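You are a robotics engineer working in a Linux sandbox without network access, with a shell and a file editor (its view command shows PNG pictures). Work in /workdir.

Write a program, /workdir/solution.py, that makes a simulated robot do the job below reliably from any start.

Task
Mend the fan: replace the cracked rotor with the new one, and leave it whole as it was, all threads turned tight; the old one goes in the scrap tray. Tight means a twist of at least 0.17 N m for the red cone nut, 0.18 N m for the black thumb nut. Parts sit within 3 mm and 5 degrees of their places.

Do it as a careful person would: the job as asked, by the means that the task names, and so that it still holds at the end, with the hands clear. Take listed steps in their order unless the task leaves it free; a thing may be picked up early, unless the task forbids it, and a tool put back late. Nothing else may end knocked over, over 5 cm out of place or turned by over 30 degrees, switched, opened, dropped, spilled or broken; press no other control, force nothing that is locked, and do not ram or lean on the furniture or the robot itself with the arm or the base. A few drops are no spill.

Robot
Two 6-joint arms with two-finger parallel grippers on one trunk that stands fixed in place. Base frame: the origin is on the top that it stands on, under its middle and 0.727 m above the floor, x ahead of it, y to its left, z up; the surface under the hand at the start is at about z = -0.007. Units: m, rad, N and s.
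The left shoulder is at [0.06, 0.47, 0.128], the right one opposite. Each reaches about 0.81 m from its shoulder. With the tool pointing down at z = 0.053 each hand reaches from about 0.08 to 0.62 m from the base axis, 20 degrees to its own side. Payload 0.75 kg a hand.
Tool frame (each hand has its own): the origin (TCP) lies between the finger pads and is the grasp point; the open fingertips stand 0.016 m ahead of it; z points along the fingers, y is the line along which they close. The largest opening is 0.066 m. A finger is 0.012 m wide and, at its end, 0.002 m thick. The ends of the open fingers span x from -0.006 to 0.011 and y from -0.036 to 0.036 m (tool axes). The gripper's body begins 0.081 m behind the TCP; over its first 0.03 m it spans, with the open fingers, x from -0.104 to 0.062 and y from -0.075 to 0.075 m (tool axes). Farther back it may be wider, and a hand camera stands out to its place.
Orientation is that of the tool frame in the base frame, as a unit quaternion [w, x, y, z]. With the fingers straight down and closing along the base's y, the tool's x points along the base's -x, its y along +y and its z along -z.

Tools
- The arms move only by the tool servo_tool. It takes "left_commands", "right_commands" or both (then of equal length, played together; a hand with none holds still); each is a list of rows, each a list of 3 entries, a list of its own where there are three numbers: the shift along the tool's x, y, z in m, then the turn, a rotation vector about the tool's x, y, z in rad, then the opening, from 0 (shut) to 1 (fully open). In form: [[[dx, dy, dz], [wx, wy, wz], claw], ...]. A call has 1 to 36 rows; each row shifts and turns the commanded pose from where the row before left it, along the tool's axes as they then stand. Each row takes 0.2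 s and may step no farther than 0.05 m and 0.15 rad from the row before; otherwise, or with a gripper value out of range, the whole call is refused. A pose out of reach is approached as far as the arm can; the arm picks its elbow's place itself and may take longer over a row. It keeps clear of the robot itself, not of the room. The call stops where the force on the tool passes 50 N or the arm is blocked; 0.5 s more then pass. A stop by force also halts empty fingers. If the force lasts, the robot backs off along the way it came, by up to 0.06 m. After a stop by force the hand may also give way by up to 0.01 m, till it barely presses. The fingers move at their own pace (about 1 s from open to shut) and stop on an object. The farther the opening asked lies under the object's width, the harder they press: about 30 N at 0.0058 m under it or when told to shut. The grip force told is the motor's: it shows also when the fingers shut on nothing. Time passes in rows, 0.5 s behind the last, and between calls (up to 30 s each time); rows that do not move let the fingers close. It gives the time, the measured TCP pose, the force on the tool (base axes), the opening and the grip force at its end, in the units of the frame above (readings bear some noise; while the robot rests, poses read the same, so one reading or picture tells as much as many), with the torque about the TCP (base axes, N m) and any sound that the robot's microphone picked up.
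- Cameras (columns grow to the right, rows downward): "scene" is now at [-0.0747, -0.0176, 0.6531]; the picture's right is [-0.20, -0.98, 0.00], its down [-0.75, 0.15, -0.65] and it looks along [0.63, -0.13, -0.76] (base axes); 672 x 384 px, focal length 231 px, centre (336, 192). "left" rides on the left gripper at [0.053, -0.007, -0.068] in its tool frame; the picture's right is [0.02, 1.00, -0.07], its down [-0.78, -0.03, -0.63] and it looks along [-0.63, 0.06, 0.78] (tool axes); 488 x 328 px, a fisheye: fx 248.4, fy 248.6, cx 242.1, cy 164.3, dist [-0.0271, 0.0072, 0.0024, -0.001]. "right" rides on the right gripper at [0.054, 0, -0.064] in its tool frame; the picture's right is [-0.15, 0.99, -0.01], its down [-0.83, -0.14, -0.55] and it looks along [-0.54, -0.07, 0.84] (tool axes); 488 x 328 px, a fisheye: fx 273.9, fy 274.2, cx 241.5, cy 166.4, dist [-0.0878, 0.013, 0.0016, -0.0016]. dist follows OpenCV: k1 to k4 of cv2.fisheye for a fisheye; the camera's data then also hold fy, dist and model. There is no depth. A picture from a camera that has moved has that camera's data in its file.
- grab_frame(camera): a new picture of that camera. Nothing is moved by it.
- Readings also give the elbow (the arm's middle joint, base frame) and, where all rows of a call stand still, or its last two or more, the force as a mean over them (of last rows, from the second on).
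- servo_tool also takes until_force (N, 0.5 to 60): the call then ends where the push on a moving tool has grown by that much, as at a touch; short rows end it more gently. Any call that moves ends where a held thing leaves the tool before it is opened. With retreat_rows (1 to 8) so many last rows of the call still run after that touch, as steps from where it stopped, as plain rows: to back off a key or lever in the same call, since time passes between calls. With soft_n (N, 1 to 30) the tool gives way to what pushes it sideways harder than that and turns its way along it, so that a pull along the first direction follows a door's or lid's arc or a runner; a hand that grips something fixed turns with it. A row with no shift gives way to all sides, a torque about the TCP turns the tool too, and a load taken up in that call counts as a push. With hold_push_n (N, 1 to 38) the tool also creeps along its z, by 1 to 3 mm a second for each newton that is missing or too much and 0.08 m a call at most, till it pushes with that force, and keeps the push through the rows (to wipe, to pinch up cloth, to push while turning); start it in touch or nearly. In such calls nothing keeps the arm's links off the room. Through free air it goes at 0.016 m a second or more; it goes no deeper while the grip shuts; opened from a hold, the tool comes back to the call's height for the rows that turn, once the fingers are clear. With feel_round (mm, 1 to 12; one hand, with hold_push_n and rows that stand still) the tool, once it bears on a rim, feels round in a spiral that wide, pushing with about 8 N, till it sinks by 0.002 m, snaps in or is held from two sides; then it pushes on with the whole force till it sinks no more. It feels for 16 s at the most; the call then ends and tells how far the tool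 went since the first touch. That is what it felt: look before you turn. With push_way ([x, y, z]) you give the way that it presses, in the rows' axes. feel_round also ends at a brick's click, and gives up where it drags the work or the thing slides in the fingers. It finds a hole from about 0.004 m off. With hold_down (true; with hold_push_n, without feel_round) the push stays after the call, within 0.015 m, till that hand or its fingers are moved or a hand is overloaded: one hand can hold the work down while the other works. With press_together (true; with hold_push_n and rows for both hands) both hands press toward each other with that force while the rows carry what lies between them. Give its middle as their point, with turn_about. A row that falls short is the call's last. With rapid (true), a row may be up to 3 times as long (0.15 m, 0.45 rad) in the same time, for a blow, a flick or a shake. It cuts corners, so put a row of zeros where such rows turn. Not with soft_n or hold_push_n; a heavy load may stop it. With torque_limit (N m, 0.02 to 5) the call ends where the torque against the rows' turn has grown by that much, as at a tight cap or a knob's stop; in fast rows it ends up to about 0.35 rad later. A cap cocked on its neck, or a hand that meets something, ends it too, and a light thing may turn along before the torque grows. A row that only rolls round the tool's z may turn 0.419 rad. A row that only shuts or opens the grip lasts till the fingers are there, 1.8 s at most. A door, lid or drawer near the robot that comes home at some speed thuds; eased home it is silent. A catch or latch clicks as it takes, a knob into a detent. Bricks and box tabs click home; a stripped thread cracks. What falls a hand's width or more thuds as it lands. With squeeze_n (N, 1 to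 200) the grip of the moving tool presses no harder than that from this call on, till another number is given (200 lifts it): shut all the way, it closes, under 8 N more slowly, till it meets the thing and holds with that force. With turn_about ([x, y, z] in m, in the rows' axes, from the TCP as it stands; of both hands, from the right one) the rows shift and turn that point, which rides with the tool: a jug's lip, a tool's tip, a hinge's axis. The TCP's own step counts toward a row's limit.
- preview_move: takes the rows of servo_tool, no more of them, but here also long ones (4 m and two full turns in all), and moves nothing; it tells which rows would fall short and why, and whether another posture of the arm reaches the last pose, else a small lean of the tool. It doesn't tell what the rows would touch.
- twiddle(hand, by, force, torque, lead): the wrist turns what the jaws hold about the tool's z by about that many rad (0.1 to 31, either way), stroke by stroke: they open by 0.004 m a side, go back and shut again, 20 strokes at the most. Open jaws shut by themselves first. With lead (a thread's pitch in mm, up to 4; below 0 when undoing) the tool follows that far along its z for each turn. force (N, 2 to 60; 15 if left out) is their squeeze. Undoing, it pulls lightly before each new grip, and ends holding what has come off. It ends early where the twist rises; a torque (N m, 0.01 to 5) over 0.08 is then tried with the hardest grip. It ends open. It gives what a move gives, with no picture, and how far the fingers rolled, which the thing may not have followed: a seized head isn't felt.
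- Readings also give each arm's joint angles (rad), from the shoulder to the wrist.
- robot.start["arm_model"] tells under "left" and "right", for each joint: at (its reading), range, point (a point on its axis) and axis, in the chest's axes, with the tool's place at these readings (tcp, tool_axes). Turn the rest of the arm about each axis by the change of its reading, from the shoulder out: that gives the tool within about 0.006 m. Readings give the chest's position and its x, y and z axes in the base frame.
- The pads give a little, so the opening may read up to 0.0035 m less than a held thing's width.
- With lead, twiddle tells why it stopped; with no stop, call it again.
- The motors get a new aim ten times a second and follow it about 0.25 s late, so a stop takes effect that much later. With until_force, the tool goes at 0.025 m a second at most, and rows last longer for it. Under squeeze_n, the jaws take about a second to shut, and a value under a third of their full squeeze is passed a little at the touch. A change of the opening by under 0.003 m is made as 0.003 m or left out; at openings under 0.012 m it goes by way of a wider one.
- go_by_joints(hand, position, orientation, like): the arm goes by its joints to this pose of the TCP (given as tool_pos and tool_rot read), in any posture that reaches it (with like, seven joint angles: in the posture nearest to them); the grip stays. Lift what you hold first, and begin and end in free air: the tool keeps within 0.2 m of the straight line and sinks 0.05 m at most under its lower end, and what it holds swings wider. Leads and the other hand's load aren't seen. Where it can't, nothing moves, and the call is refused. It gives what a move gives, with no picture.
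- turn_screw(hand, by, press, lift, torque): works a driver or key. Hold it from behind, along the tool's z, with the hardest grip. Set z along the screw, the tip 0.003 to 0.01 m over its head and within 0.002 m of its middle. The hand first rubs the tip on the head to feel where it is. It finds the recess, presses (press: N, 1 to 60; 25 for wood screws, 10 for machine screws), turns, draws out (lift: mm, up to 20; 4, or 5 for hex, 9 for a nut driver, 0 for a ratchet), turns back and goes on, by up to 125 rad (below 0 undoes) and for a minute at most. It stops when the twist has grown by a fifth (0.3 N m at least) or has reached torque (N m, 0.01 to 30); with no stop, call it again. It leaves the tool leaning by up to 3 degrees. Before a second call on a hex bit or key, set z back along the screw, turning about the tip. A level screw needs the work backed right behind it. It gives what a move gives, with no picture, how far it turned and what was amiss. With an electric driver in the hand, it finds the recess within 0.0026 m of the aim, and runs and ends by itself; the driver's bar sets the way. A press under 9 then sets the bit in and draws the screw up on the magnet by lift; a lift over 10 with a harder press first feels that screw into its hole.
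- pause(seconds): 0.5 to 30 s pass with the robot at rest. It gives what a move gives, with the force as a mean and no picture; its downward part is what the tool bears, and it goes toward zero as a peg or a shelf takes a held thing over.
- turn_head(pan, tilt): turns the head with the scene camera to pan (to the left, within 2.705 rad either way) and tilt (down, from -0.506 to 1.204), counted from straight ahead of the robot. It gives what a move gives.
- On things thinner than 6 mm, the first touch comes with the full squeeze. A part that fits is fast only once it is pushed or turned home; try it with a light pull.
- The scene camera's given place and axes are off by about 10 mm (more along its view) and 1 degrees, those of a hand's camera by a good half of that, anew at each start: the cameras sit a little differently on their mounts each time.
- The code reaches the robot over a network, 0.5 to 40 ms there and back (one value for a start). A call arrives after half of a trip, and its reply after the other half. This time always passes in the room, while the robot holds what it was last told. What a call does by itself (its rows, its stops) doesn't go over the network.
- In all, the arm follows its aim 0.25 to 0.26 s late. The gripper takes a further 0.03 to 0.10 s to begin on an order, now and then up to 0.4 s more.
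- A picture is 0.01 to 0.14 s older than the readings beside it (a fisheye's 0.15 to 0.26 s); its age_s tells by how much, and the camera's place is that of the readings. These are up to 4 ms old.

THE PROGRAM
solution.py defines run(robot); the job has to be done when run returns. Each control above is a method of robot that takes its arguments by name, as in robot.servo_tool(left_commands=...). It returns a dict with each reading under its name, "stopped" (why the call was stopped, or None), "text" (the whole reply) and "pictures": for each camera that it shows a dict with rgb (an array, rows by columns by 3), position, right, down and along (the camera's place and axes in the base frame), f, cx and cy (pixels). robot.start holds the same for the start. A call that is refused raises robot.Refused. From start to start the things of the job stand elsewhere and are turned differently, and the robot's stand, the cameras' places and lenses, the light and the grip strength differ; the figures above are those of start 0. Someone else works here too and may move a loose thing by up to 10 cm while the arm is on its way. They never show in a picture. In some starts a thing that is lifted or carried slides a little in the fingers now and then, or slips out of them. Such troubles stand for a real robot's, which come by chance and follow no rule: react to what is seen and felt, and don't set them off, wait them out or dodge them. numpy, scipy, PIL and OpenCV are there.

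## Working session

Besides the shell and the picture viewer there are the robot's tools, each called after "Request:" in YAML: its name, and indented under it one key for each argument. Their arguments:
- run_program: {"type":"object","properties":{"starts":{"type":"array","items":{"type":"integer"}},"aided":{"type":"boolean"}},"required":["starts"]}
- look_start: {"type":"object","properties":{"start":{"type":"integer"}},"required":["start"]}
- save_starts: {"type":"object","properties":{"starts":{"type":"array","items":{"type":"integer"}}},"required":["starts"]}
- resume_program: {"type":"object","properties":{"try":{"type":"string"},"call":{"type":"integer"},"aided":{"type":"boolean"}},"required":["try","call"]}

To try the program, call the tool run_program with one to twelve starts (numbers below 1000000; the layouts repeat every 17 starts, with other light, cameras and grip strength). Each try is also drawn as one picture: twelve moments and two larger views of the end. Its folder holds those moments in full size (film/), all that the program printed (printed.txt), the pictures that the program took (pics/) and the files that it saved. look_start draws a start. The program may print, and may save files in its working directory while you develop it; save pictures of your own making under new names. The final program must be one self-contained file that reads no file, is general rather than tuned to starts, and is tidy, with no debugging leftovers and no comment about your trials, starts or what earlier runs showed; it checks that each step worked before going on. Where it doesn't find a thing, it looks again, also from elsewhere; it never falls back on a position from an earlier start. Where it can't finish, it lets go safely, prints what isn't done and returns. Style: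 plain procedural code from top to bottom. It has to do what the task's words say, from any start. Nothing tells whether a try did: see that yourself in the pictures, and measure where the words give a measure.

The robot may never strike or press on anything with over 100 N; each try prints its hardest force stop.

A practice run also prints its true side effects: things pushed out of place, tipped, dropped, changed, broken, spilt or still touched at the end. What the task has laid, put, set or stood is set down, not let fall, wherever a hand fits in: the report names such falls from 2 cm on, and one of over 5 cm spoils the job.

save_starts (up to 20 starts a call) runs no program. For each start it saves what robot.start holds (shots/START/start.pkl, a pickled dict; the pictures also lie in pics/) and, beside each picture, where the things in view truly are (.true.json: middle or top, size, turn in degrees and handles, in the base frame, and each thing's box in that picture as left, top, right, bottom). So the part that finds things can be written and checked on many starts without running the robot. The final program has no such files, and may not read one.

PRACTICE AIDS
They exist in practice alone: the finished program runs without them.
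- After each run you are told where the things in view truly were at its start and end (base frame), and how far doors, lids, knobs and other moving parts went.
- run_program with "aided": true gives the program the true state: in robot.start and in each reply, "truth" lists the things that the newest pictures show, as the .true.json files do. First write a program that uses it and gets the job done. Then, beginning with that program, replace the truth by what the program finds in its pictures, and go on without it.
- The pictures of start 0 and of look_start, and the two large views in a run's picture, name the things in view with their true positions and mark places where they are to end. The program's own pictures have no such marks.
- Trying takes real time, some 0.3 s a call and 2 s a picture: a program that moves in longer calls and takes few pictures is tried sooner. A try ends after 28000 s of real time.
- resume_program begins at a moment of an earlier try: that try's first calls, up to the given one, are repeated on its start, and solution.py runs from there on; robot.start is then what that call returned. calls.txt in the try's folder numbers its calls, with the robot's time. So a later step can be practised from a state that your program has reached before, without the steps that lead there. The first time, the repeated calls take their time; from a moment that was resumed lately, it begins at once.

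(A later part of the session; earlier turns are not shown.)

```bash
cd /workdir/dev && ls -la . old && cat p1_core.py
```

```text
.:
total 61800
drwxr-xr-x 3 agent agent     4096 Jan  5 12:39 .
drwxr-xr-x 7 agent agent     4096 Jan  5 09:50 ..
-rw-r--r-- 1 agent agent      535 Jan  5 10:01 an1.py
-rw-r--r-- 1 agent agent     2591 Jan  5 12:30 an10.py
-rw-r--r-- 1 agent agent     2836 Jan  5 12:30 an11.py
-rw-r--r-- 1 agent agent      647 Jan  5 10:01 an2.py
-rw-r--r-- 1 agent agent      859 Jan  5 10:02 an3.py
-rw-r--r-- 1 agent agent     3421 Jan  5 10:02 an4.py
-rw-r--r-- 1 agent agent     5581 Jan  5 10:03 an5.py
-rw-r--r-- 1 agent agent     1250 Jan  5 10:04 an6.py
-rw-r--r-- 1 agent agent      708 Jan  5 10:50 an7.py
-rw-r--r-- 1 agent agent     1447 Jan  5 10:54 an8.py
-rw-r--r-- 1 agent agent     1920 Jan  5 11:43 an9.py
-rw-r--r-- 1 agent agent     1153 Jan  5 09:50 base0.py
-rw-r--r-- 1 agent agent     2982 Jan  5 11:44 dbg.py
-rw-r--r-- 1 agent agent     2081 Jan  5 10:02 fing.pkl
-rw-r--r-- 1 agent agent      744 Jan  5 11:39 lg.py
-rw-r--r-- 1 agent agent     1226 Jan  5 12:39 lib.py
drwxr-xr-x 2 agent agent     4096 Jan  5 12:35 old
-rw-r--r-- 1 agent agent    19695 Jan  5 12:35 p1_core.py
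-rw-r--r-- 1 agent agent     7863 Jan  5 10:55 p2_cal.py
-rw-r--r-- 1 agent agent     8217 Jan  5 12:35 p3_see.py
-rw-r--r-- 1 agent agent      574 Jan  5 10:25 show.py
-rw-r--r-- 1 agent agent      267 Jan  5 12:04 t1.py
-rw-r--r-- 1 agent agent      717 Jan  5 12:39 t_col.py
-rw-r--r-- 1 agent agent      789 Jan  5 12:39 t_scene.py
-rw-r--r-- 1 agent agent 63098734 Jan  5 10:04 views.pkl
-rw-r--r-- 1 agent agent     1650 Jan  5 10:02 vis0.py
-rw-r--r-- 1 agent agent     1347 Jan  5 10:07 x1.py
-rw-r--r-- 1 agent agent      797 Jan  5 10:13 x2.py
-rw-r--r-- 1 agent agent     2340 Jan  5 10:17 x3.py
-rw-r--r-- 1 agent agent     2376 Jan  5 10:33 x4.py
-rw-r--r-- 1 agent agent     1151 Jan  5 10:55 x5.py
-rw-r--r-- 1 agent agent     1608 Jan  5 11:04 x6.py
-rw-r--r-- 1 agent agent     3284 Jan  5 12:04 x7.py
-rw-r--r-- 1 agent agent     2646 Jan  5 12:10 x8.py
-rw-r--r-- 1 agent agent      662 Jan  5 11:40 zoom.py

old:
total 44
drwxr-xr-x 2 agent agent  4096 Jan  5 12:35 .
drwxr-xr-x 3 agent agent  4096 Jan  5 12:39 ..
-rw-r--r-- 1 agent agent 18604 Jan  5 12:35 p1_core.py
-rw-r--r-- 1 agent agent  7863 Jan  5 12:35 p2_cal.py
-rw-r--r-- 1 agent agent  2601 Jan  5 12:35 p3.py
-rw-r--r-- 1 agent agent  3106 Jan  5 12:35 p4_parts.py
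"""Replace the cracked rotor of the fan.

The arms' readings are some degrees off, so both arms are first calibrated against the fan's
plate and the board's outline. All places are then kept in that calibrated frame, whose z is
the axis of the fan.
"""
import cv2
import numpy as np
from scipy import ndimage
from scipy.spatial.transform import Rotation

HANDS = ("left", "right")
SIDE = {"left": 1, "right": -1}
JOINTS = [0, 1, 3, 4, 5, 6]
UP = np.array([0.0, 0.0, 1.0])
DOWN = np.diag([-1.0, 1.0, -1.0])
MAX_WIDTH = 0.066
TIP = 0.016

# How far the aim of each joint lies from its reading: at rest, and either way before it moves.
SAG = np.array([0, -18, -3, 0, -3, 0]) / 1000
PLAY = np.array([4, 13, 5, 4, 3, 6]) / 1000

# Outline of one finger as its hand's camera sees it, from the pad's face (tool axes).
FINGER = np.array([[-31, 8, -66], [-18.1, 4.6, -30], [-1.6, 0, 15.8], [8.2, 0, 15.8],
                   [8.2, 2, 15.8], [17.05, 21.1, -28], [18.5, 24, -35], [25, 26, -42],
                   [35, 30, -50], [29, 60, -66], [-31, 60, -66]]) / 1000

# The fan's measures at size 1; its size is measured at each start.
PLATE_HALF, PLATE_HEIGHT = 0.095, 0.069
STUD_OUT, STUD_TOP, EAR = 0.075 * 2 ** 0.5, 0.016, 0.004
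KNOB_TOP = 0.040

# For each part: its radius; its width and the fingertips' height where it is gripped; how many
# like sides it has; a ring (radius, height) on its top, and the range of log(red / blue) there.
THUMB_NUTS, ROTORS = ("near thumb nut", "far thumb nut"), ("old rotor", "new rotor")
THUMB_NUT = dict(radius=0.013, width=0.024, tips=0.004, sides=0, top=(0.007, 0.016), warmth=(-0.3, 0.45))
ROTOR = dict(radius=0.071, width=0.041, tips=0.016, sides=5, top=(0.014, 0.024))
PARTS = {
    "near thumb nut": THUMB_NUT,
    "far thumb nut": THUMB_NUT,
    "cone nut": dict(radius=0.016, width=0.029, tips=0.0045, sides=0, top=(0.008, 0.02), warmth=(0.25, 9)),
    "guard": dict(radius=0.117, width=0.031, tips=0.027, sides=2, top=(0.009, 0.04), warmth=(-9, -0.1)),
    "old rotor": dict(ROTOR, warmth=(0.25, 9)),
    "new rotor": dict(ROTOR, warmth=(-0.25, 0.25)),
    "tray": dict(radius=0.11, sides=4, top=(0.07, 0.012), warmth=(0.3, 9)),
    "fan": dict(sides=4, top=(0.09, PLATE_HEIGHT), warmth=(-0.3, 0.35)),
    "whole fan": dict(sides=4, top=(0.006, PLATE_HEIGHT + 0.04), warmth=(-9, -0.15)),
}

# Layout of the calibration vector. An arm has 6 joint offsets, 3 sags, the shift and turn of
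# its foot and those of its camera. The fan has x, y, z, yaw and size; the board has x, y, yaw
# and two half sides; the scene camera has a shift and a turn.
ARM = {"left": slice(0, 21), "right": slice(21, 42)}
FAN, BOARD, HEAD = slice(42, 47), slice(47, 52), slice(52, 58)
ARM_SPREAD = [0.02, 0.01, 0.01, 0.06, 0.04, 0.06] + [0.01] * 3 + [0.003] * 3 + [0.004] * 3 \
    + [0.0004] * 3 + [0.002] * 3
SPREAD = np.array(ARM_SPREAD * 2 + [0.03, 0.03, 0.01, 0.1, 0.06] + [0.03, 0.03, 0.1, 0.03, 0.03]
                  + [0.012] * 3 + [0.02] * 3)

robot = None
state = {}


class Trouble(Exception):
    """A step could not be done."""


# ---------------------------------------------------------------- geometry

def rot(vector):
    return cv2.Rodrigues(np.asarray(vector, float))[0]


def rot_vector(matrix):
    skew = (matrix - matrix.T)[[2, 0, 1], [1, 2, 0]] / 2
    if np.trace(matrix) > 2.9999:
        return skew
    return cv2.Rodrigues(matrix)[0].ravel()


def spin(angle):
    return rot(UP * angle)


def heading(angle):
    return np.array([np.cos(angle), np.sin(angle), 0.0])


def bearing(vector):
    return np.arctan2(vector[1], vector[0])


def wrap(angle, period=2 * np.pi):
    return (angle + period / 2) % period - period / 2


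def length(vector):
    return np.linalg.norm(vector, axis=-1)


def attitude(yaw, lean=0.0):
    """Fingers down, the camera looking toward yaw, the fingertips leaning that way."""
    return spin(yaw) @ rot([0, -lean, 0]) @ DOWN


def squared_up(axes):
    u, _, v = np.linalg.svd(np.array(axes, float).T)
    return u @ v


# ---------------------------------------------------------------- the arms' kinematics

def read_pose(hand, q):
    """The tool's pose as the robot would read it at these joint angles, and its Jacobian."""
    model = state["model"][hand]
    turn, shift, axes, points = np.eye(3), state["chest"], [], []
    for angle, j in zip(q, JOINTS):
        axis = np.array(model["axis"][j])
        axis, point = axis / length(axis), np.array(model["point"][j])
        axes.append(turn @ axis)
        points.append(turn @ point + shift)
        step = rot(axis * (angle - model["at"][j]))
        shift = shift + turn @ (point - step @ point)
        turn = turn @ step
    place = turn @ model["tcp"] + shift
    jacobian = np.hstack([np.cross(axes, place - np.array(points)), axes]).T
    return place, turn @ squared_up(model["tool_axes"]), jacobian


def shoulder(hand):
    return state["chest"] + state["model"][hand]["point"][1]


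def true_pose(hand, q, cal=None):
    """Where the tool really is at these joint readings."""
    arm = (state["cal"] if cal is None else cal)[ARM[hand]]
    real = q + arm[:6]
    real[[1, 2, 4]] -= arm[6:9] * read_pose(hand, q)[2][2, [1, 2, 4]]
    place, turn, jacobian = read_pose(hand, real)
    foot, tilt = shoulder(hand), rot(arm[12:15])
    return tilt @ (place - foot) + foot + arm[9:12], tilt @ turn, jacobian


def joints(hand):
    return np.array(state["reading"][hand + "_joint angles"])[JOINTS]


def tool(hand):
    """The tool's real pose now."""
    q = joints(hand)
    place, turn, _ = true_pose(hand, q)
    return place + state["reading"][hand + "_tool_pos"] - read_pose(hand, q)[0], turn


def solve_joints(hand, place, turn, pose=true_pose, q=None):
    """Joint readings that give this pose, or None."""
    if q is None:
        out = bearing(place - shoulder(hand))
        roll = wrap(bearing(-turn[:, 0]) - out)
        q = np.array([-SIDE[hand] * out, 0.3, 1.2, 0.0, 1.6, SIDE[hand] * roll])
    for _ in range(30):
        at, axes, jacobian = pose(hand, q)
        miss = np.r_[place - at, rot_vector(turn @ axes.T)]
        if np.abs(miss).max() < 2e-5:
            return q
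        step = np.linalg.solve(jacobian.T @ jacobian + 1e-6 * np.eye(6), jacobian.T @ miss)
        q = q + step * min(1.0, 0.3 / np.abs(step).max())
    return None


def reaches(hand, place, turn, elbow=0.55):
    """Whether the arm takes this pose with its elbow still bent and its joints off their stops."""
    q = solve_joints(hand, place, turn)
    limits = np.array(state["model"][hand]["range"])[JOINTS]
    return q is not None and q[2] > elbow and np.all((q > limits[:, 0] + 0.06) & (q < limits[:, 1] - 0.06))


def within_reach(hand, place, turn):
    """The place, drawn toward the shoulder as far as the arm needs it."""
    inward = -heading(bearing(place - shoulder(hand)))
    for back in np.arange(0.0, 0.4, 0.01):
        if reaches(hand, place + inward * back, turn):
            return place + inward * back
    raise Trouble("a pose is out of the %s arm's reach" % hand)


def outward(hand, place):
    return bearing(place - shoulder(hand))


# ---------------------------------------------------------------- moving

def servo(hand, rows, **options):
    """Play rows of (shift, turn) at the hand's present opening, and keep track of the arm's aim."""
    at, axes = state["aim"][hand]
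    for shift, turn in rows:
        at, axes = at + axes @ shift, axes @ rot(turn)
    state["aim"][hand] = at, axes
    rows = [[[float(v) for v in shift], [float(v) for v in turn], state["claw"][hand]] for shift, turn in rows]
    for first in range(0, len(rows), 36):
        state["reading"] = robot.servo_tool(**{hand + "_commands": rows[first:first + 36]}, **options)
        if state["reading"]["stopped"]:
            state["aim"][hand] = read_pose(hand, joints(hand))[:2]
            break
    return state["reading"]


def still(count):
    return [(np.zeros(3), np.zeros(3))] * count


def drive(hand, path, **options):
    """Lead the arm's aim through these joint angles."""
    at, axes = state["aim"][hand]
    rows = []
    for q in path:
        goal, goal_axes, _ = read_pose(hand, q)
        shift, turn = goal - at, rot_vector(axes.T @ goal_axes)
        count = int(max(length(shift) / 0.049, length(turn) / 0.148)) + 1
        rows += [((axes @ rot(turn * i / count)).T @ shift / count, turn / count) for i in range(count)]
        at, axes = goal, goal_axes
    return servo(hand, rows, **options)


def lag(hand, way):
    """How far the aim must lie ahead of joints that move this way (-1 to 1)."""
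    behind, ahead = state["lag"][hand]
    return (ahead + behind) / 2 + (ahead - behind) / 2 * way


def follow(hand, path, rest=0, learn=0.4):
    """Take the joints along a path, leading them by their lag, and leave them unstrained."""
    ways = np.tanh(np.diff([joints(hand)] + path, axis=0) / 0.0007)
    aims = [q + lag(hand, way) for q, way in zip(path, ways)]
    reading = drive(hand, aims + [aims[-1]] + [path[-1] + lag(hand, 0.0)] * (1 + rest))
    if reading["stopped"]:
        raise Trouble("the %s arm met something on its way" % hand)
    short = np.clip(path[-1] - joints(hand), -PLAY, PLAY)
    behind, ahead = state["lag"][hand] + learn * short * (0.6 + 0.4 * np.outer([-1, 1], ways[-1])) * np.abs(ways[-1])
    state["lag"][hand] = (ahead + behind) / 2 + np.outer([-1, 1], np.clip((ahead - behind) / 2, PLAY / 3, PLAY * 2))
    FOLLOW(hand, path, ways, aims)


def move(hand, place, turn, step=0.025, **options):
    """Go straight to a pose; the wrist rolls the way round that its joint allows."""
    at, axes = tool(hand)
    yaws = [outward(hand, p) + wrap(bearing(-r[:, 0]) - outward(hand, p)) for p, r in ((at, axes), (place, turn))]
    swing = yaws[1] - yaws[0]
    tilt = rot_vector(axes.T @ spin(-swing) @ turn)
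    count = int(max(length(place - at) / step, (abs(swing) + length(tilt)) / 0.135)) + 1
    path = [joints(hand)]
    for t in np.arange(1, count + 1) / count:
        path.append(solve_joints(hand, at + (place - at) * t, spin(swing * t) @ axes @ rot(tilt * t), q=path[-1]))
        if path[-1] is None:
            raise Trouble("a move is out of the %s arm's reach" % hand)
    follow(hand, path[1:], **options)


def swing_to(hand, place, turn):
    """Go to a pose in free air by the joints, which also sets the arm's aim anew."""
    q = solve_joints(hand, place, turn)
    if q is None:
        raise Trouble("a pose is out of the %s arm's reach" % hand)
    at, axes, _ = read_pose(hand, q + lag(hand, 0.0))
    state["reading"] = robot.go_by_joints(hand=hand, position=at.tolist(), like=np.insert(q, 2, 0.0).tolist(),
                                          orientation=np.roll(Rotation.from_matrix(axes).as_quat(), 1).tolist())
    state["aim"][hand] = at, axes


def settle(hand, place, turn, within=0.0006, height=0.002, tries=6):
    """Work off what is left of the way, mostly with the wrist, whose joints stick the least."""
    weights = 1 / np.array([0.0001, 0.0001, 0.001, 0.01, 0.01, 0.003])
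    costs = np.diag(np.array([0.004, 0.001, 0.005, 0.02, 0.02, 0.05]) ** -2)
    for _ in range(tries):
        at, axes = tool(hand)
        miss = np.r_[place - at, rot_vector(turn @ axes.T)]
        if length(miss[:2]) < within and abs(miss[2]) < height:
            break
        slope = read_pose(hand, joints(hand))[2] * weights[:, None]
        follow(hand, [joints(hand) + np.linalg.solve(slope.T @ slope + costs, slope.T @ (miss * weights))])


def lower(hand, place, turn, **tolerances):
    """Come down on a place from above."""
    if tool(hand)[0][2] > place[2] + 0.016:
        move(hand, place + UP * 0.01, turn, step=0.01)
    move(hand, place, turn, step=0.005)
    settle(hand, place, turn, **tolerances)


def width(hand):
    return state["reading"][hand + "_gripper_width"]


def set_jaws(hand, opening, **options):
    state["claw"][hand] = float(np.clip(opening / MAX_WIDTH, 0.0, 1.0))
    servo(hand, still(1), **options)
    return width(hand)


# ---------------------------------------------------------------- cameras

def project(view, points):
    """Pixels of points given in the camera's axes."""
    off = np.hypot(points[..., 0], points[..., 1]) + 1e-12
    if "dist" in view:
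        angle = np.arctan2(off, points[..., 2])
        gain = angle * np.polyval(np.r_[view["dist"][::-1], 1.0], angle ** 2) / off
    else:
        gain = 1 / np.maximum(points[..., 2], 1e-3)
    return np.stack([view["cx"] + view["f"] * gain * points[..., 0],
                     view["cy"] + view.get("fy", view["f"]) * gain * points[..., 1]], -1)


def sample(image, pixels):
    pixels = pixels.astype(np.float32)
    return cv2.remap(image, pixels[..., 0], pixels[..., 1], cv2.INTER_LINEAR)


def given_pose(picture):
    return np.array(picture["position"]), squared_up([picture[k] for k in ("right", "down", "along")])


def shifted(pose, change):
    return pose[0] + change[:3], rot(change[3:]) @ pose[1]


def camera(view, cal=None):
    """The real place and axes of the camera that took a view."""
    cal, name = state["cal"] if cal is None else cal, view["name"]
    if name == "scene":
        return shifted(given_pose(view), cal[HEAD])
    place, turn, _ = true_pose(name, view["joints"], cal)
    seat, axes = shifted(state["mount"][name], cal[ARM[name]][15:])
    return place + turn @ seat, turn @ axes


def pixels_of(view, points):
    place, axes = camera(view)
    return project(view, (points - place) @ axes)


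def take_view(name, mask_fingers=True):
    """A new picture, with the pixels that neither the lens's rim nor the fingers cover."""
    view = dict(robot.grab_frame(camera=name)["pictures"][name], name=name)
    view["image"] = view["rgb"].astype(np.float32)
    clear = np.zeros(view["rgb"].shape[:2], np.uint8)
    clear[1:-1, 1:-1] = 1
    if name != "scene":
        place, axes = given_pose(view)
        seat, seat_axes = state["given_mount"][name]
        turn = axes @ seat_axes.T
        q = solve_joints(name, place - turn @ seat, turn, read_pose, joints(name))
        view["joints"], view["width"] = joints(name) if q is None else q, width(name)
        rows, columns = np.indices(clear.shape)
        clear[np.hypot(columns - view["cx"], rows - view["cy"]) > 0.54 * clear.shape[1]] = 0
        seat, seat_axes = state["mount"][name]
        finger = np.vstack([np.linspace(a, b, 8) for a, b in zip(FINGER, np.roll(FINGER, -1, 0))])
        for side in (1, -1) if mask_fingers else ():
            points = (finger + [0, view["width"] / 2, 0]) * [1, side, 1]
            cv2.fillPoly(clear, [project(view, (points - seat) @ seat_axes).round().astype(np.int32)], 0)
    view["clear"] = cv2.erode(clear, np.ones((7, 7), np.uint8)).astype(np.float32)
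    return view


# ---------------------------------------------------------------- fitting outlines to pictures
# An outline is an array with a row for each point: its place, the way the edge runs there, how
# the colour rises across the edge to its right (zeros: any change), and whether it is in sight.

ANY = (0.0, 0.0, 0.0)


def edge_points(points, ways, colour=ANY, seen=True):
    count = len(points)
    return np.column_stack([points, np.broadcast_to(ways, (count, 3)),
                            np.broadcast_to(colour, (count, 3)), np.broadcast_to(seen, count)])


def line(a, b, count, colour=ANY, seen=True, inset=0.04):
    a, b = np.asarray(a, float), np.asarray(b, float)
    points = a + (b - a) * np.linspace(inset, 1 - inset, count)[:, None]
    return edge_points(points, (b - a) / length(b - a), colour, seen)


def circle(radius, z, count, colour=ANY):
    angle = np.arange(count) * 2 * np.pi / count
    return edge_points(np.column_stack([radius * np.cos(angle), radius * np.sin(angle), np.full(count, z)]),
                       np.column_stack([-np.sin(angle), np.cos(angle), np.zeros(count)]), colour)


def placed(outline, place, turn):
    return np.column_stack([outline[:, :3] @ turn.T + place, outline[:, 3:6] @ turn.T, outline[:, 6:]])


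def seen_from(outline, pose):
    return placed(outline, -pose[0] @ pose[1], pose[1].T)


def trace(view, outline):
    """Pixels of an outline in the camera's axes, their normals, and which of them are in sight."""
    pixels = project(view, outline[:, :3])
    way = project(view, outline[:, :3] + 1e-4 * outline[:, 3:6]) - pixels
    way /= length(way)[:, None] + 1e-12
    seen = (outline[:, 9] > 0) & (outline[:, 2] > 0.01) & (sample(view["clear"], pixels[None])[0] > 0.99)
    return pixels, way[:, ::-1] * [-1, 1], seen


def seek_edges(view, outline, radius):
    """For each point of the outline, the strongest fitting edge within so many pixels."""
    pixels, normal, seen = trace(view, outline)
    steps = np.arange(-radius - 3, radius + 3.1, 0.25)
    across = pixels[:, None] + normal[:, None] * steps[:, None]
    along = normal[:, None, ::-1] * [1, -1]
    profile = sum(sample(view["image"], across + along * k) for k in (-1.5, -0.5, 0.5, 1.5)) / 4
    slope = ndimage.gaussian_filter1d(profile, 3, axis=1, order=1) * 4
    colour = outline[:, None, 6:9]
    strength = np.where(colour.any(2), (slope * colour).sum(2), length(slope))
    strength *= (np.abs(steps) <= radius) * (sample(view["clear"], across) > 0.5)
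    best = (strength * (1 - 0.4 * (steps / radius) ** 2 * (radius > 3))).argmax(1)
    found = seen & (strength.max(1) > 2.0) & (np.abs(steps[best]) < radius)
    return pixels + normal * steps[best, None], normal, found, seen


def fit_outline(views, outline_of, start, covariance, radii, prior=None):
    """Fit the numbers that outline_of(view, numbers) depends on to the views' edges.

    Returns them, their covariance, and for each view a mark for each point: 1 where it lies on
    an edge, 0 where it doesn't, nan where it is out of sight.
    """
    count = len(start)
    slack = np.tile([0.0002] * 3 + [0.0008] * 3, len(views))
    values = np.r_[start, np.zeros(len(slack))]
    prior = np.r_[start if prior is None else prior, np.zeros(len(slack))]
    known = np.diag(np.r_[np.zeros(count), slack ** -2])
    known[:count, :count] = np.linalg.inv(covariance)

    def outline_at(view, numbers):
        return placed(outline_of(view, numbers[:count]), numbers[-6:-3], rot(numbers[-3:]))

    for radius in radii:
        terms, step = [], np.zeros(len(values))
        for i, view in enumerate(views):
            index = np.r_[0:count, count + 6 * i:count + 6 * i + 6]
            edges, normal, found, seen = seek_edges(view, outline_at(view, values[index]), radius)
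            misses = np.array([((project(view, outline_at(view, values[index] + nudge)[:, :3]) - edges)
                                * normal).sum(1) for nudge in 1e-6 * np.eye(count + 7, count + 6)])
            terms.append((index, misses[-1], (misses[:-1] - misses[-1]).T * 1e6, found, seen))
        for _ in range(6):
            information, pull = known.copy(), known @ (prior - values)
            for index, miss, slope, found, _ in terms:
                weight = found / ((0.3 * radius) ** 2 + 2 * (miss + slope @ step[index]) ** 2)
                information[np.ix_(index, index)] += (slope.T * weight) @ slope
                pull[index] -= (slope.T * weight) @ miss
            step = np.linalg.solve(information, pull)
        values = values + step
    marks = [np.where(seen, found & (np.abs(miss + slope @ step[index]) < 0.9), np.nan)
             for index, miss, slope, found, seen in terms]
    return values[:count], np.linalg.inv(information)[:count, :count], marks


def share(marks, least=8):
    """The share of the points in sight that lie on edges."""
    return np.nansum(marks) / max(np.isfinite(marks).sum(), least)
```

```bash
cd /workdir/dev && cat p2_cal.py && cat p3_see.py
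```

```text
# ---------------------------------------------------------------- calibration

PLATE_POINTS = 160


def finger_outline(view, change):
    brighter = (0.58, 0.58, 0.58)
    lines = []
    for side in (1, -1):
        corners = (FINGER + [0, view["width"] / 2, 0]) * [1, side, 1]
        for first, count, inset in ((1, 20, 0.05), (2, 10, 0.2), (4, 20, 0.08)):
            a, b = corners[[first, first + 1]][::-side]
            lines.append(line(a, b, count, brighter, inset=inset))
    return seen_from(np.vstack(lines), shifted(state["given_mount"][view["name"]], change))


def fit_mount(views):
    """How the camera's seat differs from its data, from the fingers' outline."""
    covariance = np.diag(np.array([0.006] * 3 + [0.007] * 3) ** 2)
    rough = [dict(view, image=60 * np.log(np.clip(view["image"], 35, 110))) for view in views]
    best = (0.0, None)
    for start in np.vstack([np.zeros(6), 0.007 * np.eye(6)[:3], -0.007 * np.eye(6)[:3]]):
        change = fit_outline(rough, finger_outline, start, covariance, (30, 20, 12, 6), np.zeros(6))[0]
        change, _, marks = fit_outline(views, finger_outline, change, covariance, (4, 2, 2), np.zeros(6))
        best = max(best, (share(np.hstack(marks)), change), key=lambda fit: fit[0])
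        if best[0] > 0.9:
            break
    return best


def calibrate_mount(hand):
    for yaw in (0.0, 0.5, -0.5):
        views = []
        move(hand, rest_place(hand) - 0.05 * UP, attitude(yaw))
        for opening in (0.02, MAX_WIDTH):
            set_jaws(hand, opening)
            servo(hand, still(2))
            views.append(take_view(hand, mask_fingers=False))
        quality, change = fit_mount(views)
        DBG("mount", hand, quality, change * 1e3)
        if quality > 0.8:
            state["mount"][hand] = shifted(state["given_mount"][hand], change)
            return
    raise Trouble("the %s camera doesn't show its fingers clearly" % hand)


def fan_centre():
    """The middle of the plate's top face."""
    return state["cal"][FAN][:3].copy()


def fan_yaw():
    return state["cal"][FAN][3]


def size():
    return state["cal"][FAN][4]


def board_height():
    return fan_centre()[2] - PLATE_HEIGHT * size()


def stud(number):
    return fan_centre() + heading(fan_yaw() + np.pi / 4 + number * np.pi) * STUD_OUT * size()


def behind_fan(eye, points, fan):
    """Which of these low points the fan's plate or duct hides from the eye."""
    hidden = np.zeros(points.shape[:-1], bool)
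    for depth, half, norm in ((0.0, 0.101, np.inf), (0.035, 0.09, 2), (0.065, 0.09, 2)):
        part = (fan[2] - depth * fan[4] - eye[2]) / (points[..., 2] - eye[2])
        crossing = (eye + (points - eye) * part[..., None] - fan[:3]) @ spin(fan[3])
        hidden |= (np.linalg.norm(crossing[..., :2], norm, -1) < half * fan[4]) & (part > 0) & (part < 1)
    return hidden


def bench_outline(view, cal):
    """The edges of the fan's plate, then those of the board's green face."""
    pose, fan, board = camera(view, cal), cal[FAN], cal[BOARD]
    square = np.array([[1.0, -1, 0], [1, 1, 0], [-1, 1, 0], [-1, -1, 0], [1, -1, 0]])
    plate = square * PLATE_HALF * fan[4] @ spin(fan[3]).T + fan[:3]
    green = square * [board[3], board[4], 0] @ spin(board[2]).T + [*board[:2], fan[2] - PLATE_HEIGHT * fan[4]]
    lines = [line(a, b, PLATE_POINTS // 4, seen=(pose[0] - a) @ (a + b - 2 * fan[:3]) < 0)
             for a, b in zip(plate, plate[1:])]
    rim = np.vstack([line(a, b, count, (1.0, -0.5, 0.0)) for a, b, count in zip(green, green[1:], (70, 30, 70, 30))])
    rim[:, 9] = ~behind_fan(pose[0], rim[:, :3], fan)
    return seen_from(np.vstack(lines + [rim]), pose)


def blue_blob(view, near, within):
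    """The middle of the guard's blue knob in a view, or None."""
    image = cv2.GaussianBlur(view["image"], (0, 0), 1.0) + 10
    blueness = np.minimum(np.log(image[..., 2] / image[..., 0]), 3 * np.log(image[..., 2] / image[..., 1]))
    rows, columns = np.indices(blueness.shape)
    blueness *= (np.hypot(columns - near[0], rows - near[1]) < within) * view["clear"]
    smooth = cv2.GaussianBlur(blueness, (0, 0), 2.0)
    peak = np.unravel_index(smooth.argmax(), smooth.shape)
    labels = ndimage.label(blueness > 0.65 * smooth[peak])[0]
    if smooth[peak] < 0.2 or not labels[peak]:
        return None
    return np.array(ndimage.center_of_mass(labels == labels[peak])[::-1])


def knob_pixel(view, cal):
    place, axes = camera(view, cal)
    return project(view, (cal[FAN][:3] + UP * (KNOB_TOP - 0.006) * cal[FAN][4] - place) @ axes)


def fit_knob(views, cal, covariance):
    """A first calibration that brings the knob to where the views show it."""
    sights = [(view, blue_blob(view, knob_pixel(view, cal), 90)) for view in views]
    sights = [(view, blob) for view, blob in sights if blob is not None]
    known, start = np.linalg.inv(covariance), cal
    for scale in (30, 15, 8, 4, 3) if sights else ():
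        misses = np.array([np.hstack([knob_pixel(view, cal + nudge) - blob for view, blob in sights])
                           for nudge in 1e-6 * np.eye(len(cal) + 1, len(cal))])
        miss, slope = misses[-1], (misses[:-1] - misses[-1]).T * 1e6
        weight = 1 / (4 + 4 * (miss / scale) ** 2)
        cal = cal + np.linalg.solve(known + (slope.T * weight) @ slope,
                                    known @ (start - cal) - (slope.T * weight) @ miss)
    return cal


def calibrate_arm(hand):
    """Look at the fan from several sides and fit the arm's errors to what is seen."""
    views = []
    for looks in (((0.0, 0.15, 0.0), (0.9, 0.10, 0.0), (0.3, 0.09, 0.25), (-0.9, 0.14, 0.0), (-1.6, 0.10, 0.0)),
                  ((-0.4, 0.16, 0.1), (0.5, 0.15, 0.0), (1.4, 0.12, 0.0))):
        for swing, height, lean in looks:
            over = within_reach(hand, fan_centre() + UP * height, attitude(outward(hand, fan_centre())))
            swing *= SIDE[hand] * np.interp(length((over - fan_centre())[:2]), (0.03, 0.12), (1.0, 0.35))
            yaw = outward(hand, fan_centre()) + swing
            turn = attitude(yaw, lean)
            place = fan_centre() + UP * height - heading(yaw) * (0.015 + lean * height)
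            move(hand, within_reach(hand, place, turn), turn, rest=3)
            views.append(take_view(hand))
        cal = fit_knob(views, state["cal"], state["covariance"])
        cal, covariance, marks = fit_outline(views, bench_outline, cal, state["covariance"],
                                             (16, 12, 8, 5, 3, 2, 2), state["cal"])
        DBG("arm", hand, [(round(share(m[:PLATE_POINTS]), 2), round(share(m[PLATE_POINTS:]), 2)) for m in marks], np.degrees(cal[ARM[hand]][:6]), cal[FAN], np.sqrt(np.diag(covariance))[FAN])
        if share(np.hstack([mark[:PLATE_POINTS] for mark in marks])) > 0.65:
            state["cal"], state["covariance"] = cal, covariance
            return
    raise Trouble("the %s camera doesn't find the fan's outline" % hand)


def rest_place(hand):
    return np.array([0.27, 0.36 * SIDE[hand], 0.24])


def park(hand):
    move(hand, rest_place(hand), attitude(-0.5 * SIDE[hand]), step=0.04)


def begin(the_robot):
    global robot
    robot = the_robot
    start = robot.start
    state.clear()
    state.update(reading=start, model=start["arm_model"], chest=np.array(start["chest position"]),
                 cal=np.zeros(len(SPREAD)), covariance=np.diag(SPREAD ** 2),
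                 claw={}, aim={}, lag={}, given_mount={})
    for hand in HANDS:
        state["claw"][hand], state["lag"][hand] = 1.0, np.outer([-1, 1], PLAY)
        state["aim"][hand] = read_pose(hand, joints(hand))[:2]
        place, turn, _ = read_pose(hand, np.array(start["arm_model"][hand]["at"])[JOINTS])
        eye, axes = given_pose(start["pictures"][hand])
        state["given_mount"][hand] = turn.T @ (eye - place), turn.T @ axes
    state["mount"] = dict(state["given_mount"])


# ---------------------------------------------------------------- seeing the parts
# A part's pose is the middle of its underside and its axes.

def drum(eye, radius, low, high, count=36):
    """The outline of an upright cylinder as seen from the eye."""
    rims = [circle(radius, low, count), circle(radius, high, count)]
    for rim, faces_eye in zip(rims, (eye[2] < low, eye[2] > high)):
        rim[:, 9] = faces_eye | (((eye - rim[:, :3])[:, :2] * rim[:, :2]).sum(1) > 0)
    half = np.arccos(min(1.0, radius / (length(eye[:2]) + 1e-9)))
    flanks = [heading(bearing(eye) + side * half) * radius for side in (1, -1)]
    return np.vstack(rims + [line(at + UP * low, at + UP * high, 4, seen=half > 0.3, inset=0.2) for at in flanks])


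def chain(corners, count, inset=0.15):
    return np.vstack([line(a, b, count, inset=inset) for a, b in zip(corners, corners[1:])])


def all_round(outline, times):
    return np.vstack([placed(outline, 0.0, spin(i * 2 * np.pi / times)) for i in range(times)])


def shape_outline(name, eye):
    """A part's outline at size 1, in its own axes."""
    if name in THUMB_NUTS:
        return drum(eye, 0.0125, 0.0, 0.0158)
    if name == "cone nut":
        return np.vstack([drum(eye, 0.0152, 0.0, 0.0133), circle(0.005, 0.0226, 12)])
    if name in ROTORS:
        half = np.array([[24, 12, 11.3], [47.7, 24.8, 13.9], [57.3, 22.5, 13.4], [69.4, 11.8, 11.2]])
        blade = np.vstack([half, half[::-1] * [1, -1, -1] + [0, 0, 17.6]]) / 1000
        return np.vstack([all_round(chain(blade, 3, 0.22), 5), circle(0.0211, 0.0219, 30), circle(0.0042, 0.0243, 16)])
    if name == "guard":
        ear = chain(np.array([[90, 9.8, 4], [116.3, 9.8, 4], [116.3, -9.8, 4], [90, -9.8, 4]]) / 1000, 8)
        hole = placed(circle(0.0038, EAR, 12), [STUD_OUT, 0, 0], np.eye(3))
        return np.vstack([all_round(np.vstack([ear, hole]), 2), drum(eye, 0.0155, 0.0236, 0.0388, 24),
                          circle(0.0234, 0.0236, 24)])
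    if name == "tray":
        return all_round(line([0.08, -0.066, 0.0215], [0.08, 0.066, 0.0215], 20), 4)
    plate = all_round(line([PLATE_HALF, -PLATE_HALF, PLATE_HEIGHT], [PLATE_HALF, PLATE_HALF, PLATE_HEIGHT], 20), 4)
    return np.vstack([plate, circle(0.077, PLATE_HEIGHT, 24)])


def part_outline(view, name, pose):
    place, turn = pose
    return placed(shape_outline(name, (camera(view)[0] - place) @ turn / size()), place, turn * size())


def fit_part(view, name, pose, shift, tilt, swing, radii=(8, 5, 3, 2)):
    """The pose of a part that is known to within this shift, tilt and swing, and how well it fits."""
    def outline_of(view, change):
        return seen_from(part_outline(view, name, shifted(pose, change)), camera(view))

    spread = np.r_[np.broadcast_to(shift, 3), tilt, tilt, swing if PARTS[name]["sides"] else 1e-4]
    change, _, marks = fit_outline([view], outline_of, np.zeros(6), np.diag(spread ** 2), radii)
    FIT([view], name, outline_of, change, marks)
    return shifted(pose, change), share(marks[0], 24)


def edge_grain(view, blur):
    """At each pixel, the doubled angle of the edge there, as a vector of length 0 to 1."""
    down, right = np.gradient(cv2.GaussianBlur(view["image"], (0, 0), blur), axis=(0, 1))
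    grain = np.dstack([(down ** 2 - right ** 2).sum(2), (-2 * right * down).sum(2)])
    return grain * (view["clear"] / ((right ** 2 + down ** 2).sum(2) + float(5 / blur) ** 2))[..., None]


def edge_support(view, grain, outline, shifts):
    """For each shift of an outline, how well the picture's edges run along it (up to 1)."""
    place, axes = camera(view)
    outline = outline[outline[:, 9] > 0]
    points = (outline[:, :3] + shifts[:, None] - place) @ axes
    pixels = project(view, points)
    way = project(view, points + 1e-4 * outline[:, 3:6] @ axes) - pixels
    double, found = 2 * np.arctan2(way[..., 1], way[..., 0]), sample(grain, pixels)
    total = (found[..., 0] * np.cos(double) + found[..., 1] * np.sin(double)).sum(1)
    return total / np.maximum(sample(view["clear"], pixels).sum(1), 0.4 * len(outline))


def grid(span, step):
    steps = np.arange(-int(span / step), int(span / step) + 1) * step
    return np.stack(np.meshgrid(steps, steps, [0.0]), -1).reshape(-1, 3)


def colours_at(view, points):
    """The logarithms of red, green and blue at these points, and which of them are in sight."""
    pixels = pixels_of(view, points)
    return np.log(sample(cv2.blur(view["image"], (3, 3)), pixels) + 10), sample(view["clear"], pixels) > 0.5


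def has_colour(view, name, pose, shifts):
    """For each shift, whether the part's top would lie on its own colour."""
    part = PARTS[name]
    spots = placed(circle(*part["top"], 8), pose[0], pose[1] * size())[:, :3]
    colours, seen = colours_at(view, spots + shifts[:, None])
    warmth, green = colours[..., 0] - colours[..., 2], colours[..., 1] - colours[..., [0, 2]].max(-1)
    fits = (warmth > part["warmth"][0]) & (warmth < part["warmth"][1]) & (green < 0.06)
    return (fits & seen).sum(1) > 0.55 * seen.sum(1)


def search(view, name, pose, span, swing=np.pi):
    """The pose near this one where the picture looks most like the part, or None."""
    pixel = length(pose[0] - camera(view)[0]) / view["f"]
    step = max(0.001, 1.5 * pixel, span / 60)
    shifts = grid(span, step)
    shifts = shifts[has_colour(view, name, pose, shifts)]
    grain, best = edge_grain(view, max(1.2, 0.55 * step / pixel)), (0.2, None)
    sides, turn_step = PARTS[name]["sides"], 1.5 * step / 0.1
    count = int(min(swing, np.pi / sides) / turn_step) + 1 if sides else 0
    for yaw in np.arange(-count, count + 1) * turn_step if len(shifts) else ():
        turn = pose[1] @ spin(yaw)
        support = edge_support(view, grain, part_outline(view, name, (pose[0], turn))[::2], shifts)
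        if support.max() > best[0]:
            best = support.max(), (pose[0] + shifts[support.argmax()], turn)
    DBG("search", name, len(shifts), best[0], best[1] and MM(best[1][0] - pose[0]))
    return best[1]


def find_part(view, name, pose, span, swing=np.pi, height=0.002, tilt=0.01, least=0.5):
    """The part's measured pose, or None where the view doesn't show it near this pose."""
    pose = search(view, name, pose, span, swing)
    if pose is None:
        return None
    pose, quality = fit_part(view, name, pose, (0.003, 0.003, height), tilt, 0.04,
                             (12, 8, 5, 3, 2) if tilt > 0.03 else (5, 3, 2))
    return pose if quality > least else None


def find_board(view):
    """The middle, yaw and half sides of the board's green face, or None."""
    points = grid(0.52, 0.004) + [0.3, 0, 0]
    side = round(len(points) ** 0.5)
    colours, seen = colours_at(view, points.reshape(side, side, 3))
    green = seen & (colours[..., 1] - colours[..., 0] > 0.12) & (colours[..., 1] > colours[..., 2] - 0.05)
    labels = ndimage.label(ndimage.binary_opening(green, iterations=2))[0].ravel()
    green = (labels > 0) & (np.bincount(labels)[labels] > 200)
    if green.sum() < 3000:
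        return None
    (x, y), sides, angle = cv2.minAreaRect(points[green, :2].astype(np.float32))
    return x, y, wrap(np.radians(angle), np.pi / 2), min(sides) / 2, max(sides) / 2


def find_bench(view):
    """Place the board and the fan roughly from a view of the scene camera."""
    board = find_board(view)
    if board is None:
        return False
    fits = []
    for scale in (0.95, 1.0, 1.06):
        state["cal"][BOARD], state["cal"][FAN] = board, (0, 0, 0, 0, scale)
        pose = search(view, "whole fan", (np.array([*board[:2], 0.003]), np.eye(3)), 0.3)
        if pose is not None:
            state["cal"][FAN] = *(pose[0] + UP * PLATE_HEIGHT * scale), bearing(pose[1][:, 0]), scale
            cal, covariance, marks = fit_outline([view], bench_outline, state["cal"], np.diag(SPREAD ** 2), (4, 3, 2, 2))
            fits.append((share(marks[0][:PLATE_POINTS], 40), cal, covariance))
    quality, cal, covariance = max(fits, key=lambda fit: fit[0], default=(0, None, None))
    DBG("bench", [round(fit[0], 2) for fit in fits])
    if quality < 0.5:
        return False
    state["cal"], state["covariance"] = cal, covariance + np.diag((0.15 * SPREAD) ** 2)
    return True
```

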